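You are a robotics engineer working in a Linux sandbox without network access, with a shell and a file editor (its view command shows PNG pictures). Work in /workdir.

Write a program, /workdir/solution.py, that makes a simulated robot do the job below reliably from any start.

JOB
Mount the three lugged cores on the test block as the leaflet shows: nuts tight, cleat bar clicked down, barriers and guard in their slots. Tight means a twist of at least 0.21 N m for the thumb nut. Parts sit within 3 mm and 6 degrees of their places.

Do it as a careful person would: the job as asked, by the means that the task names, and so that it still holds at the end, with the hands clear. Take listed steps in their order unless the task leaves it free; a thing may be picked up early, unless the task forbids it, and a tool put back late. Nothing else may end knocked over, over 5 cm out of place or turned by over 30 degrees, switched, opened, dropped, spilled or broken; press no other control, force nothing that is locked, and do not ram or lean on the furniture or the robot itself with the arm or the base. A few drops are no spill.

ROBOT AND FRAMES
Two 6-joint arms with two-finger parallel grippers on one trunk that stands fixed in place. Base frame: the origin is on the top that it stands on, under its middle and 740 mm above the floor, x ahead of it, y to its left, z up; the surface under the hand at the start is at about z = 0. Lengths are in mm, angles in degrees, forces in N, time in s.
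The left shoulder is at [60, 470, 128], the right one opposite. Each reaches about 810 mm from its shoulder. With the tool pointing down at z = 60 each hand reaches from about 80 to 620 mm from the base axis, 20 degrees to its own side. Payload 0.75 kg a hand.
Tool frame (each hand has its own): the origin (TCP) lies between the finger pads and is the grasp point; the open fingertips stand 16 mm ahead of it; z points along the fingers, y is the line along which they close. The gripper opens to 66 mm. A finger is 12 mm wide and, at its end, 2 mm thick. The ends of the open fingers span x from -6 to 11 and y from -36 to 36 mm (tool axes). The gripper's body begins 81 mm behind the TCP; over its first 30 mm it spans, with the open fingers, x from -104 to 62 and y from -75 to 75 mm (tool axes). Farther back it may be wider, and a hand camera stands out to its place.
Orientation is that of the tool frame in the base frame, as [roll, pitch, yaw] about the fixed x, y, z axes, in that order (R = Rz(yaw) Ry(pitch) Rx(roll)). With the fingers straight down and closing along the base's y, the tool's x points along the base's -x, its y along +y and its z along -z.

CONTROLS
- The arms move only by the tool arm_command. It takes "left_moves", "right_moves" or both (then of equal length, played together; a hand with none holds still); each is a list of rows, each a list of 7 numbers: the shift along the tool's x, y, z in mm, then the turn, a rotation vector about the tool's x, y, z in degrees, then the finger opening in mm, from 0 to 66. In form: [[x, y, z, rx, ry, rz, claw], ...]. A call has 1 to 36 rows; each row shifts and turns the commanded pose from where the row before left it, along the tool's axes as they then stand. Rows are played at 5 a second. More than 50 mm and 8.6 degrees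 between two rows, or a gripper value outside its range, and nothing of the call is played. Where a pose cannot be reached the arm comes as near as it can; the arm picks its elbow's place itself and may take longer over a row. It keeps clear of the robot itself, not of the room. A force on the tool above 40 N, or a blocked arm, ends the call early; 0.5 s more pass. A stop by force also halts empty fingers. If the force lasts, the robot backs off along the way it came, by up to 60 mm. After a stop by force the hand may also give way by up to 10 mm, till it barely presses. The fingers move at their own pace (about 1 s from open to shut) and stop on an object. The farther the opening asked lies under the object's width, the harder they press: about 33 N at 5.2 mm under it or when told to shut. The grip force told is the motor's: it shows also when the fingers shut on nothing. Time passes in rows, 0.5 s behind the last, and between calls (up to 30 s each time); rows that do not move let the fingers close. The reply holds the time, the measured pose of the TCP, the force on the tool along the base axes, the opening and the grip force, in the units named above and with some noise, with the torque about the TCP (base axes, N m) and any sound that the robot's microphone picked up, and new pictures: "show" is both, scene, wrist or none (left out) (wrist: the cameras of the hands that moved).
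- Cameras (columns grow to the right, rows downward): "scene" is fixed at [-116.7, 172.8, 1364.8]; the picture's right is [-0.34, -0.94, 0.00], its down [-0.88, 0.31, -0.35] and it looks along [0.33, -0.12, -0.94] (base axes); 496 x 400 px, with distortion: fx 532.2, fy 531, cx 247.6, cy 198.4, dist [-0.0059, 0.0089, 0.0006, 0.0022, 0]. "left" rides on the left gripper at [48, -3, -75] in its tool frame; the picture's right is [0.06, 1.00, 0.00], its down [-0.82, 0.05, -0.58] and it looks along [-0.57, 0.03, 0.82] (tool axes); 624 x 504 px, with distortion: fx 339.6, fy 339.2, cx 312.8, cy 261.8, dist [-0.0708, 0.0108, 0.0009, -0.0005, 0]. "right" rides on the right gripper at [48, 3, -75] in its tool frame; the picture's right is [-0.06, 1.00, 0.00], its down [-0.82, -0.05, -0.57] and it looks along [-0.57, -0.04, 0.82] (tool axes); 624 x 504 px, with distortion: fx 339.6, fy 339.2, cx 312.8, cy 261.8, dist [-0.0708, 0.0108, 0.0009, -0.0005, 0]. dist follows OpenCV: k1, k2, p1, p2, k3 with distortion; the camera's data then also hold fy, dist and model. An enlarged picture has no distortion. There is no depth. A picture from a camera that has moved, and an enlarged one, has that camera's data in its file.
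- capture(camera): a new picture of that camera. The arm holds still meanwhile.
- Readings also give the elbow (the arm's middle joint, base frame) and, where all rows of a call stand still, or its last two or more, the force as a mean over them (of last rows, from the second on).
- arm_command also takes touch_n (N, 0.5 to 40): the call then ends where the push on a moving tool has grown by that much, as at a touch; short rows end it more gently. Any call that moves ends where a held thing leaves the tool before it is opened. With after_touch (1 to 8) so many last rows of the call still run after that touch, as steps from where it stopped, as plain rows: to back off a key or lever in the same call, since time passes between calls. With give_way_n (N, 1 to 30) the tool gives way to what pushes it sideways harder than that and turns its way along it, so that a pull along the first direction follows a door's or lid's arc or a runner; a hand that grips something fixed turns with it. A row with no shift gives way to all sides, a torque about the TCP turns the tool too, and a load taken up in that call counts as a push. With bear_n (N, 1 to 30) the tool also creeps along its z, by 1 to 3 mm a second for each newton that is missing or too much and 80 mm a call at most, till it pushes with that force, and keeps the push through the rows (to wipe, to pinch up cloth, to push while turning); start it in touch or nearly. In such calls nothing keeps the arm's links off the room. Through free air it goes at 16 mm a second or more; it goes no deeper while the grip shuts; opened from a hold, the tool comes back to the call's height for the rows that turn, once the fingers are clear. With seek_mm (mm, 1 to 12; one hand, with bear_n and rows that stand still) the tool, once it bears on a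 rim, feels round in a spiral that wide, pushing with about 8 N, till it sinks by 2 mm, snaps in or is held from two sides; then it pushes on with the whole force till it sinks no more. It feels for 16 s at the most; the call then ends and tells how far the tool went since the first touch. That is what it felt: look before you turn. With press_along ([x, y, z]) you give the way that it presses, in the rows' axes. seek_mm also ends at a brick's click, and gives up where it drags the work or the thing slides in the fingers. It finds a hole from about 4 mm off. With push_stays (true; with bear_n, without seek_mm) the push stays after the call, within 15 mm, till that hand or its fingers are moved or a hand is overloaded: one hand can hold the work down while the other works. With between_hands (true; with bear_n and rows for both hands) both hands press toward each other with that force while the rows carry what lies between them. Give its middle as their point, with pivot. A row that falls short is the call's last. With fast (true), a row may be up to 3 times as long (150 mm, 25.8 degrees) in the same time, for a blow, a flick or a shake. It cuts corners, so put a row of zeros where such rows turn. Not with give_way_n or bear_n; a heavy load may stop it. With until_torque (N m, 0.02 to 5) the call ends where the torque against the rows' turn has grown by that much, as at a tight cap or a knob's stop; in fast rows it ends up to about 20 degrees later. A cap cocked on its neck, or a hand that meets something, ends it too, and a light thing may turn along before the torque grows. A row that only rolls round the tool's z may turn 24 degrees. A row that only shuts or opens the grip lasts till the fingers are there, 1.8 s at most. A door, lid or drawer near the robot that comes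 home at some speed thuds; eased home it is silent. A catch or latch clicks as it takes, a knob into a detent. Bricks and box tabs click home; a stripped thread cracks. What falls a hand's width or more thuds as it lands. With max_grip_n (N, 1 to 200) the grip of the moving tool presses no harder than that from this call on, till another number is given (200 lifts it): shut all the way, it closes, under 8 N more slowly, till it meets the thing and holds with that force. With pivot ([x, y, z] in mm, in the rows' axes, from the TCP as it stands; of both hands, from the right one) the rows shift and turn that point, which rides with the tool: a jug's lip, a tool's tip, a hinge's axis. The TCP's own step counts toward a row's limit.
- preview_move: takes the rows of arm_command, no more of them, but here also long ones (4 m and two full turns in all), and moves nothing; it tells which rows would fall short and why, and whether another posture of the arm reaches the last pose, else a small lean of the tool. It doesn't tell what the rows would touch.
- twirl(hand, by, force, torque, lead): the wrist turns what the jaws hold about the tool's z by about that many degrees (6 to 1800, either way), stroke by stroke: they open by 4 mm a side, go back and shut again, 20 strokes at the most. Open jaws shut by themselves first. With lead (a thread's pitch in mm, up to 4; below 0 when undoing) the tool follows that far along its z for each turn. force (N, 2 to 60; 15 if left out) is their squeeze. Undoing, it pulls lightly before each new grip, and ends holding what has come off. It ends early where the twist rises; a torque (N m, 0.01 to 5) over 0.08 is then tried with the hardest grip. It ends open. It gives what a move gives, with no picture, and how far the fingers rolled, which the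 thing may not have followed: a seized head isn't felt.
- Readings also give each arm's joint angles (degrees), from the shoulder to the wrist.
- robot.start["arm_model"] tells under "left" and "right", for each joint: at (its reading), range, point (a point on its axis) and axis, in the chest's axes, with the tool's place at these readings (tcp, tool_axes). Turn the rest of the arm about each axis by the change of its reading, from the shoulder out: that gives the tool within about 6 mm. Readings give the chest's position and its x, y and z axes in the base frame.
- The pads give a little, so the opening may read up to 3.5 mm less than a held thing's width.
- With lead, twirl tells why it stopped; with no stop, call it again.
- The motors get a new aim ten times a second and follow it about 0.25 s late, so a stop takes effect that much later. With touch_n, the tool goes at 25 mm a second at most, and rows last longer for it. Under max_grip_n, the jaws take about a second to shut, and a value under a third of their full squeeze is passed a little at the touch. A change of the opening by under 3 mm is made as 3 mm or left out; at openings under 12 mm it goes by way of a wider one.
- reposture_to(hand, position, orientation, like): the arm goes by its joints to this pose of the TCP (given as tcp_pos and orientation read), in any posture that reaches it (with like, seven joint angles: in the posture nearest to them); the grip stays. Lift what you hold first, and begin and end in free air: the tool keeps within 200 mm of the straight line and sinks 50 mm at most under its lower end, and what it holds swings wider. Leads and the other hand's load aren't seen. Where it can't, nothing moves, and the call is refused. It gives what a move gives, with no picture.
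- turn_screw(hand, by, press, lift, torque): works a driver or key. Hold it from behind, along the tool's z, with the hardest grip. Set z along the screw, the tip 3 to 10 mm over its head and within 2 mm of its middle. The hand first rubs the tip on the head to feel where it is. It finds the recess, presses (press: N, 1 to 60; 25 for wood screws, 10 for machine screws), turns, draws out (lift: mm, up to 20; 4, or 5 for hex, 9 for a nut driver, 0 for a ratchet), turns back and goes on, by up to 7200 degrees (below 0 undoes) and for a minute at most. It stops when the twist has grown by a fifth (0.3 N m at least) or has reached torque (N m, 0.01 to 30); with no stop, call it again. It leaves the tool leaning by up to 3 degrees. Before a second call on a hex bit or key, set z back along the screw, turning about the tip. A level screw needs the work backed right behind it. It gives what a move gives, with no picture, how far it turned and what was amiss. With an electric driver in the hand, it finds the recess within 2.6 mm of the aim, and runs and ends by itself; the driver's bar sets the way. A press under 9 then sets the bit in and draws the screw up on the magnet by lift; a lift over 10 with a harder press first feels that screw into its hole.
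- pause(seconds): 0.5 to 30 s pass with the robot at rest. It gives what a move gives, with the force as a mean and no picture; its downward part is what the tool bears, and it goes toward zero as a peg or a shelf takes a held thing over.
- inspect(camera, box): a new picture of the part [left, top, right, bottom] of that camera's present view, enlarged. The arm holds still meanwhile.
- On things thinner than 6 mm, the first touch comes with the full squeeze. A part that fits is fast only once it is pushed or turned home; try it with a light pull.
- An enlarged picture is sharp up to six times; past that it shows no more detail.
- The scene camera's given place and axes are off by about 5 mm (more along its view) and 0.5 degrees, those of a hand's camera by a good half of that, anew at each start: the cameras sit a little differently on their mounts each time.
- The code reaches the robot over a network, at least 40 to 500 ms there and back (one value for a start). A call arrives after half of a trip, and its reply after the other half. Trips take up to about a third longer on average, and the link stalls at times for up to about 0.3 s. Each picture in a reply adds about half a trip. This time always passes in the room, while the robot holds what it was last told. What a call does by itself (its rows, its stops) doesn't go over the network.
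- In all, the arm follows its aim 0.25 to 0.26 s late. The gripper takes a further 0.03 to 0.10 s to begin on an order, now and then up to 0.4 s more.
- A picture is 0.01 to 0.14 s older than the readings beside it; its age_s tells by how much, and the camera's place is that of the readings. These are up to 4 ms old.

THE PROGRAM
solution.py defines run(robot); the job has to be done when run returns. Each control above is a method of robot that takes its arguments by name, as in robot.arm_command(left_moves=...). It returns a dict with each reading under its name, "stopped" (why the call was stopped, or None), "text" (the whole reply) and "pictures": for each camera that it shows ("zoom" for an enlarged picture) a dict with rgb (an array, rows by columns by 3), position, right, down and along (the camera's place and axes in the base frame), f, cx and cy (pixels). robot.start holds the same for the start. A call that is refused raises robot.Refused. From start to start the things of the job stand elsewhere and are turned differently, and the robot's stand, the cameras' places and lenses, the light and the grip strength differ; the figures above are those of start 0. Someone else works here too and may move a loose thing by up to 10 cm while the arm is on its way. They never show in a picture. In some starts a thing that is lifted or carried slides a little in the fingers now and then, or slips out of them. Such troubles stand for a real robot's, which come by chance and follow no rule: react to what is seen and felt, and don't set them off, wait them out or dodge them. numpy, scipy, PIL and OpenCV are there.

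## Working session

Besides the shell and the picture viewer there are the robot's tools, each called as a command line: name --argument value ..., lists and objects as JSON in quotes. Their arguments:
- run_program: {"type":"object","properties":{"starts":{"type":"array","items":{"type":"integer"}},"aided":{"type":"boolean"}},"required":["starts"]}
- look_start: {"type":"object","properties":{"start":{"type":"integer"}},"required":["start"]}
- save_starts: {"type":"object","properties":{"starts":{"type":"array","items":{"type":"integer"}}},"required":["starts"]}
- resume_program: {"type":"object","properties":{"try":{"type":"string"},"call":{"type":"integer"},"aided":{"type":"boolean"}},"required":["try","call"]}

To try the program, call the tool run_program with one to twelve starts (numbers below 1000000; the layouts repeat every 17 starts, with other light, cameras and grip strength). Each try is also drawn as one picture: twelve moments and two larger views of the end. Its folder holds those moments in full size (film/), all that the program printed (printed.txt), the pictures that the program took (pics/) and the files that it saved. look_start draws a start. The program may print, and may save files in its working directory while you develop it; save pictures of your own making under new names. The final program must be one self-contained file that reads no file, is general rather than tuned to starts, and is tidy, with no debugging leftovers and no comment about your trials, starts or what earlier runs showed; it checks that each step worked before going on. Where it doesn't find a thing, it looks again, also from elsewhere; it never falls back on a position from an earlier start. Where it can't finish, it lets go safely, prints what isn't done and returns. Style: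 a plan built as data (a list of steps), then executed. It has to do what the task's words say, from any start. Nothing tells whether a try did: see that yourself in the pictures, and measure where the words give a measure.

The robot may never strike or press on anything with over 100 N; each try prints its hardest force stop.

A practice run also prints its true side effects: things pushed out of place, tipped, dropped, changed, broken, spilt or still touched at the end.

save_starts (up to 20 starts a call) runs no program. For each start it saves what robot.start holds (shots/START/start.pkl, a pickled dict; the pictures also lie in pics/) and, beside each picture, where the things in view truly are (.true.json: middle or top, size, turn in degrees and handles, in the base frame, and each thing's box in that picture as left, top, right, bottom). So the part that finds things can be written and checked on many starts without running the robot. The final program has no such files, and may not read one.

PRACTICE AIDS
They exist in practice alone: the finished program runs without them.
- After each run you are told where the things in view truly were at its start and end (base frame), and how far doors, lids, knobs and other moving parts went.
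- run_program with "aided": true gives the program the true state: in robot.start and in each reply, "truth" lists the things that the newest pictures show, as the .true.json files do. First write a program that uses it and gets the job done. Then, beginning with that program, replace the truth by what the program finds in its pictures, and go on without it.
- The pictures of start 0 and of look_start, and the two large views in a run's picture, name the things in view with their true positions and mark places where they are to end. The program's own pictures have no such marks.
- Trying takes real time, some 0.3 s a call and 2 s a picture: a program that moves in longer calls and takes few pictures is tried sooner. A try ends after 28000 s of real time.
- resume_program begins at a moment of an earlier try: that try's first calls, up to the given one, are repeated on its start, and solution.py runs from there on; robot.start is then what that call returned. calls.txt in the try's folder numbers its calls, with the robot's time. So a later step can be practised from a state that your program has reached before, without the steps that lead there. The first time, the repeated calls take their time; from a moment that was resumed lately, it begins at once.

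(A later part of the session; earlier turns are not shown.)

View /workdir/start0/pics/000_scene.png

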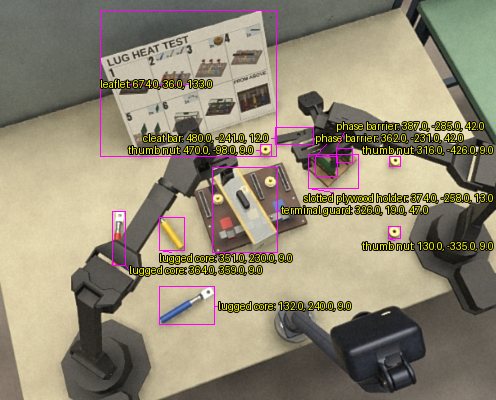

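View /workdir/start0/pics/000_left.png

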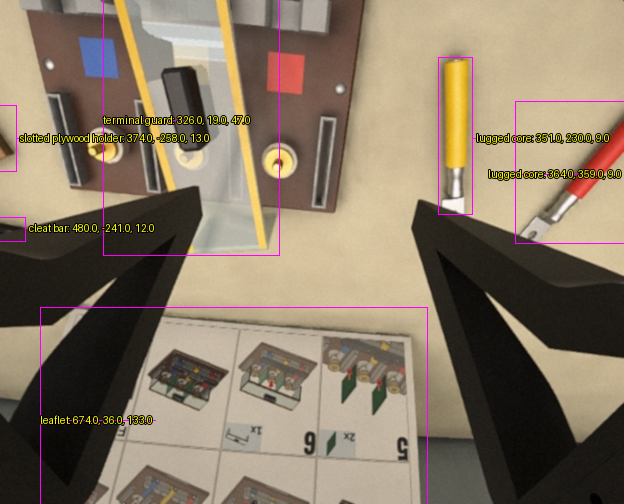

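```bash
cd /workdir && ls -la v runs/002_start3 runs/003_start1/pics runs/009_start2/pics | head -120; cat dev/ba1.py; cat solution.py
```

```text
runs/002_start3:
total 12
drwxr-xr-x  3 agent agent 4096 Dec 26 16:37 .
drwxr-xr-x 12 agent agent 4096 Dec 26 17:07 ..
drwxr-xr-x  2 agent agent 4096 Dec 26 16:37 pics

runs/003_start1/pics:
total 4240
drwxr-xr-x 2 agent agent   4096 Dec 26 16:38 .
drwxr-xr-x 4 agent agent   4096 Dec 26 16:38 ..
-rw-r--r-- 1 agent agent    272 Jan  1  1970 000_left.json
-rw-r--r-- 1 agent agent 406291 Jan  1  1970 000_left.png
-rw-r--r-- 1 agent agent    274 Jan  1  1970 000_right.json
-rw-r--r-- 1 agent agent 392539 Jan  1  1970 000_right.png
-rw-r--r-- 1 agent agent    273 Jan  1  1970 000_scene.json
-rw-r--r-- 1 agent agent 248490 Jan  1  1970 000_scene.png
-rw-r--r-- 1 agent agent    193 Jan  1  1970 001_zoom.json
-rw-r--r-- 1 agent agent 399026 Jan  1  1970 001_zoom.png
-rw-r--r-- 1 agent agent    275 Jan  1  1970 003_left.json
-rw-r--r-- 1 agent agent 392452 Jan  1  1970 003_left.png
-rw-r--r-- 1 agent agent    275 Jan  1  1970 006_left.json
-rw-r--r-- 1 agent agent 390887 Jan  1  1970 006_left.png
-rw-r--r-- 1 agent agent    195 Jan  1  1970 007_zoom.json
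-rw-r--r-- 1 agent agent 412577 Jan  1  1970 007_zoom.png
-rw-r--r-- 1 agent agent    194 Jan  1  1970 008_zoom.json
-rw-r--r-- 1 agent agent 407336 Jan  1  1970 008_zoom.png
-rw-r--r-- 1 agent agent    193 Jan  1  1970 009_zoom.json
-rw-r--r-- 1 agent agent 360011 Jan  1  1970 009_zoom.png
-rw-r--r-- 1 agent agent    195 Jan  1  1970 010_zoom.json
-rw-r--r-- 1 agent agent 366563 Jan  1  1970 010_zoom.png
-rw-r--r-- 1 agent agent    196 Jan  1  1970 011_zoom.json
-rw-r--r-- 1 agent agent 267589 Jan  1  1970 011_zoom.png
-rw-r--r-- 1 agent agent    196 Jan  1  1970 012_zoom.json
-rw-r--r-- 1 agent agent 221154 Jan  1  1970 012_zoom.png

runs/009_start2/pics:
total 18204
drwxr-xr-x 2 agent agent   4096 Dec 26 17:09 .
drwxr-xr-x 4 agent agent   4096 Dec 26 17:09 ..
-rw-r--r-- 1 agent agent    272 Jan  1  1970 000_left.json
-rw-r--r-- 1 agent agent 460840 Jan  1  1970 000_left.png
-rw-r--r-- 1 agent agent    276 Jan  1  1970 000_right.json
-rw-r--r-- 1 agent agent 390379 Jan  1  1970 000_right.png
-rw-r--r-- 1 agent agent    272 Jan  1  1970 000_scene.json
-rw-r--r-- 1 agent agent 293511 Jan  1  1970 000_scene.png
-rw-r--r-- 1 agent agent    274 Jan  1  1970 006_left.json
-rw-r--r-- 1 agent agent 447041 Jan  1  1970 006_left.png
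-rw-r--r-- 1 agent agent    194 Jan  1  1970 007_zoom.json
-rw-r--r-- 1 agent agent 406703 Jan  1  1970 007_zoom.png
-rw-r--r-- 1 agent agent    276 Jan  1  1970 011_left.json
-rw-r--r-- 1 agent agent 455467 Jan  1  1970 011_left.png
-rw-r--r-- 1 agent agent    197 Jan  1  1970 012_zoom.json
-rw-r--r-- 1 agent agent 424970 Jan  1  1970 012_zoom.png
-rw-r--r-- 1 agent agent    276 Jan  1  1970 015_left.json
-rw-r--r-- 1 agent agent 441508 Jan  1  1970 015_left.png
-rw-r--r-- 1 agent agent    197 Jan  1  1970 016_zoom.json
-rw-r--r-- 1 agent agent 411469 Jan  1  1970 016_zoom.png
-rw-r--r-- 1 agent agent    274 Jan  1  1970 020_left.json
-rw-r--r-- 1 agent agent 431156 Jan  1  1970 020_left.png
-rw-r--r-- 1 agent agent    193 Jan  1  1970 021_zoom.json
-rw-r--r-- 1 agent agent 406871 Jan  1  1970 021_zoom.png
-rw-r--r-- 1 agent agent    279 Jan  1  1970 025_left.json
-rw-r--r-- 1 agent agent 442379 Jan  1  1970 025_left.png
-rw-r--r-- 1 agent agent    200 Jan  1  1970 026_zoom.json
-rw-r--r-- 1 agent agent 423711 Jan  1  1970 026_zoom.png
-rw-r--r-- 1 agent agent    275 Jan  1  1970 035_left.json
-rw-r--r-- 1 agent agent 444178 Jan  1  1970 035_left.png
-rw-r--r-- 1 agent agent    196 Jan  1  1970 036_zoom.json
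-rw-r--r-- 1 agent agent 419717 Jan  1  1970 036_zoom.png
-rw-r--r-- 1 agent agent    274 Jan  1  1970 039_left.json
-rw-r--r-- 1 agent agent 441147 Jan  1  1970 039_left.png
-rw-r--r-- 1 agent agent    195 Jan  1  1970 040_zoom.json
-rw-r--r-- 1 agent agent 429782 Jan  1  1970 040_zoom.png
-rw-r--r-- 1 agent agent    275 Jan  1  1970 043_left.json
-rw-r--r-- 1 agent agent 440801 Jan  1  1970 043_left.png
-rw-r--r-- 1 agent agent    196 Jan  1  1970 044_zoom.json
-rw-r--r-- 1 agent agent 441229 Jan  1  1970 044_zoom.png
-rw-r--r-- 1 agent agent    272 Jan  1  1970 047_right.json
-rw-r--r-- 1 agent agent 354748 Jan  1  1970 047_right.png
-rw-r--r-- 1 agent agent    198 Jan  1  1970 048_zoom.json
-rw-r--r-- 1 agent agent 345500 Jan  1  1970 048_zoom.png
-rw-r--r-- 1 agent agent    273 Jan  1  1970 055_right.json
-rw-r--r-- 1 agent agent 389554 Jan  1  1970 055_right.png
-rw-r--r-- 1 agent agent    194 Jan  1  1970 056_zoom.json
-rw-r--r-- 1 agent agent 343592 Jan  1  1970 056_zoom.png
-rw-r--r-- 1 agent agent    273 Jan  1  1970 058_right.json
-rw-r--r-- 1 agent agent 378033 Jan  1  1970 058_right.png
-rw-r--r-- 1 agent agent    196 Jan  1  1970 059_zoom.json
-rw-r--r-- 1 agent agent 344012 Jan  1  1970 059_zoom.png
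-rw-r--r-- 1 agent agent    277 Jan  1  1970 063_right.json
-rw-r--r-- 1 agent agent 369708 Jan  1  1970 063_right.png
-rw-r--r-- 1 agent agent    200 Jan  1  1970 064_zoom.json
-rw-r--r-- 1 agent agent 343904 Jan  1  1970 064_zoom.png
-rw-r--r-- 1 agent agent    277 Jan  1  1970 070_right.json
-rw-r--r-- 1 agent agent 374943 Jan  1  1970 070_right.png
-rw-r--r-- 1 agent agent    197 Jan  1  1970 071_zoom.json
-rw-r--r-- 1 agent agent 346474 Jan  1  1970 071_zoom.png
-rw-r--r-- 1 agent agent    275 Jan  1  1970 075_right.json
-rw-r--r-- 1 agent agent 384048 Jan  1  1970 075_right.png
-rw-r--r-- 1 agent agent    196 Jan  1  1970 076_zoom.json
-rw-r--r-- 1 agent agent 355882 Jan  1  1970 076_zoom.png
-rw-r--r-- 1 agent agent    274 Jan  1  1970 081_right.json
-rw-r--r-- 1 agent agent 414531 Jan  1  1970 081_right.png
-rw-r--r-- 1 agent agent    194 Jan  1  1970 082_zoom.json
-rw-r--r-- 1 agent agent 382059 Jan  1  1970 082_zoom.png
-rw-r--r-- 1 agent agent    273 Jan  1  1970 085_right.json
-rw-r--r-- 1 agent agent 404081 Jan  1  1970 085_right.png
-rw-r--r-- 1 agent agent    195 Jan  1  1970 086_zoom.json
-rw-r--r-- 1 agent agent 361469 Jan  1  1970 086_zoom.png
-rw-r--r-- 1 agent agent    278 Jan  1  1970 089_right.json
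-rw-r--r-- 1 agent agent 392601 Jan  1  1970 089_right.png
-rw-r--r-- 1 agent agent    199 Jan  1  1970 090_zoom.json
-rw-r--r-- 1 agent agent 380602 Jan  1  1970 090_zoom.png
-rw-r--r-- 1 agent agent    276 Jan  1  1970 095_right.json
-rw-r--r-- 1 agent agent 360609 Jan  1  1970 095_right.png
-rw-r--r-- 1 agent agent    197 Jan  1  1970 096_zoom.json
-rw-r--r-- 1 agent agent 337833 Jan  1  1970 096_zoom.png
-rw-r--r-- 1 agent agent    275 Jan  1  1970 099_right.json
-rw-r--r-- 1 agent agent 372249 Jan  1  1970 099_right.png
-rw-r--r-- 1 agent agent    197 Jan  1  1970 100_zoom.json
from edge import *
G0=dict(zt=12,px=130,py=95,pz=10.5,cy=-22,ch=14,sy=45,sw=6,sl=39,sz=28,iw=4.2,il=37,ty=45,dr=12,dz=36,tr=2.8,tz=54,ay=-60,ah=9,az=50,ny=-60,nx=37.5,nr=2.8,nz=60,a1=12,a2=63,a3=87,a4=105,a0=0)
RED,YEL,BLU=(120,15,17),(130,120,0),(-20,20,92)
def block(g):
    globals().update(g); s=Shape()
    s.tag='plate'; s.rect(0,0,pz,px,py,DARK,24,18,sil=True)
    for x,c in zip((-75,0,75),(RED,YEL,BLU)):
        s.tag='patch'; s.rect(x,cy,zt,ch,ch,c,7,7)
        s.tag='disc'; s.ring(x,ty,dz,dr,(1,.5,-1.5),24)
        s.tag='tip'; s.ring(x,ty,tz,tr,BRIGHT,10)
        s.box((x-3.5,ty-3.5,0),(x+3.5,ty+3.5,tz-2))
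    for x in (-112.5,-37.5,37.5,112.5):
        s.tag='rim'; s.rect(x,sy,sz,sw,sl,BRIGHT,2,14)
        s.tag='in'; s.rect(x,sy,sz,iw,il,DARK,2,14)
    for k in (-1,1):
        s.tag='pin'; s.ring(k*nx,ny,nz,nr,BRIGHT,12)
        s.tag='sad'; s.rect(k*(a1+a2)/2,ay,az,(a2-a1)/2,ah,BRIGHT,12,4); s.rect(k*(a3+a4)/2,ay,az,(a4-a3)/2,ah,BRIGHT,4,4)
    s.box((-105,ay-9,0),(105,ay+9,az-1))
    return s.done()
def fingers(p):
    g=cv2.blur(p['rgb'].astype(np.float32).max(2),(3,3))<38
    g=cv2.morphologyEx(g.astype(np.uint8),cv2.MORPH_OPEN,np.ones((11,11)))
    return cv2.dilate(g,np.ones((13,13)))>0
def blobs(p):
    im=cv2.blur(p['rgb'].astype(np.float32),(3,3)); r,g,b=im.transpose(2,0,1)
    out=[]
    for m in ((r>1.9*g)&(r>90),(r>2*b)&(g>1.8*b)&(r>120),(b>1.5*r)&(b>70)):
        n,lab,st,c=cv2.connectedComponentsWithStats(m.astype(np.uint8)); out.append(c[1:][st[1:,4]>150])
    return out
def coarse(shape,p,T,rng=48):
    idx,P,uv,n=sample(shape,p,T); im=cv2.GaussianBlur(image(p),(0,0),2.5); gx=cv2.Sobel(im,-1,1,0); gy=cv2.Sobel(im,-1,0,1)
    best=(-1,None); c=shape.c[idx]; H,W=im.shape[:2]
    for rz in np.radians(np.arange(-6,6.1,1.5)):
      for rx in np.radians(np.arange(-8,8.1,.8)):
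        for ry in np.radians(np.arange(-8,8.1,.8)):
            T2=se3(np.r_[0,0,0,rx,ry,rz])@T; u=np.round(proj(p,app(T2,P))).astype(int); a=np.clip(u[:,0],0,W-1); b=np.clip(u[:,1],0,H-1)
            v=-np.sum((gx[b,a]*n[:,:1]+gy[b,a]*n[:,1:])*c,1); v=np.clip(v,-60,60).sum()
            if v>best[0]: best=(v,T2)
    return best[1]
if __name__=='__main__':
    L=pickle.load(open('log5.pkl','rb')); g=dict(G0); sh=block(g)
    B=flat(280,55,0,-89)@flat(6.5,-3.5,0,-1.3)
    Ts=[]
    for i,l in enumerate(L):
        p=l['pic']; l['mask']=fingers(p); T0=inv(camT(p))@B
        if l['tag']=='scene': T,a,b,H,e=fit(sh,p,T0,prior(3,.3),(10,8,5,3,3))
        elif 'dist' in p:
            T,a,b,H,e=fit(sh,p,coarse(sh,p,T0),prior(10,3),(12,10,8,6,5,4,3,2),l['mask']); print(i,a,b,round(e,2),vec(inv(T0)@T))
        else: T=Ts[-1]
        Ts.append(T)
    pickle.dump(Ts,open('Ts.pkl','wb'))
    ims=[draw(sh,L[i]['pic'],Ts[i],L[i]['mask'],s=1) for i in (5,8,14,17,23,29)]
    cv2.imwrite('../v/a.png',np.vstack([np.hstack(ims[:3]),np.hstack(ims[3:])]))
import sys,time; sys.path.insert(0,'/workdir/dev')
from base import *
from kin import *
def run(robot):
    robot=Rec(robot)
    L=Arm(robot,'left'); R=Arm(robot,'right')
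    R.go(down(260,-380,260)); L.go(down(260,380,260))
    def view(A,tag,c,yaw,pitch,dist,size,roll=0):
        T=down(0,0,0,yaw,pitch,roll); al=T[:3,:3]@np.array([-.28,0,.96]); T[:3,3]=np.array(c)-al*dist-T[:3,:3]@[48,0,-75]
        a=ik(T,A.side)
        if a is None or a[4]>124 or a[1]>68: print('no',tag,yaw,pitch); return
        a0=ik(A.cmd,A.side); k=int(abs(a-a0).max()/40)+1
        for j in range(1,k+1):
            Tm=fk(a0+(a-a0)*j/k,A.side); Tm[2,3]=max(Tm[2,3],min(T[2,3],A.cmd[2,3]),130*(j<k)); A.go(Tm,hold=2*(j==k))
            if A.r['stopped'] or 'reach' in A.r['text']: print(tag,yaw,pitch,A.r['stopped'],'short')
        A.snap(tag); h=340*size/dist/2+15; A.zoom([int(max(0,312-h*1.24)),int(max(0,145-h)),int(min(624,312+h*1.24)),int(145+h)],tag)
    for yaw,pitch,d in ((0,-15,200),(-50,10,190),(-90,25,190),(-90,-15,180),(-140,10,190),(60,15,190)): view(L,'core',(395,256,9),yaw,pitch,d,80)
    for yaw,pitch,d in ((0,-15,300),(-30,-15,290),(20,15,270),(50,0,270),(-10,25,280)): view(L,'guard',(588,395,60),yaw,pitch,d,170)
    L.go(down(260,380,260))
    for yaw,pitch,d in ((0,-15,160),(90,25,170),(50,45,170),(140,10,160)): view(R,'nut',(230,-318,9),yaw,pitch,d,30)
    for yaw,pitch,d in ((0,-15,250),(0,25,240),(60,15,240),(90,30,240),(130,0,240)): view(R,'holder',(345,-220,35),yaw,pitch,d,130)
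    for yaw,pitch,d in ((0,-15,220),(0,15,250),(60,0,230),(90,-10,220),(90,20,240)): view(R,'bar',(444,-233,12),yaw,pitch,d,100)
    pickle.dump((robot.calls,L.log+R.log),open('log.pkl','wb'))
```

```bash
cd /workdir && python3 -c "
import cv2,numpy as np
fs=['runs/003_start1/pics/001_zoom.png']
im=cv2.imread(fs[0]); print(im.shape); cv2.imwrite('v/a.png',cv2.resize(im,None,fx=2,fy=2,interpolation=cv2.INTER_CUBIC))
fs=['007','021','036','048','064','071','086','090','100']
ims=[cv2.resize(cv2.imread(f'runs/009_start2/pics/{f}_zoom.png'),(520,420)) for f in fs]
cv2.imwrite('v/b.png',np.vstack([np.hstack(ims[i:i+3]) for i in (0,3,6)]))
"
```

```text
(503, 624, 3)
```

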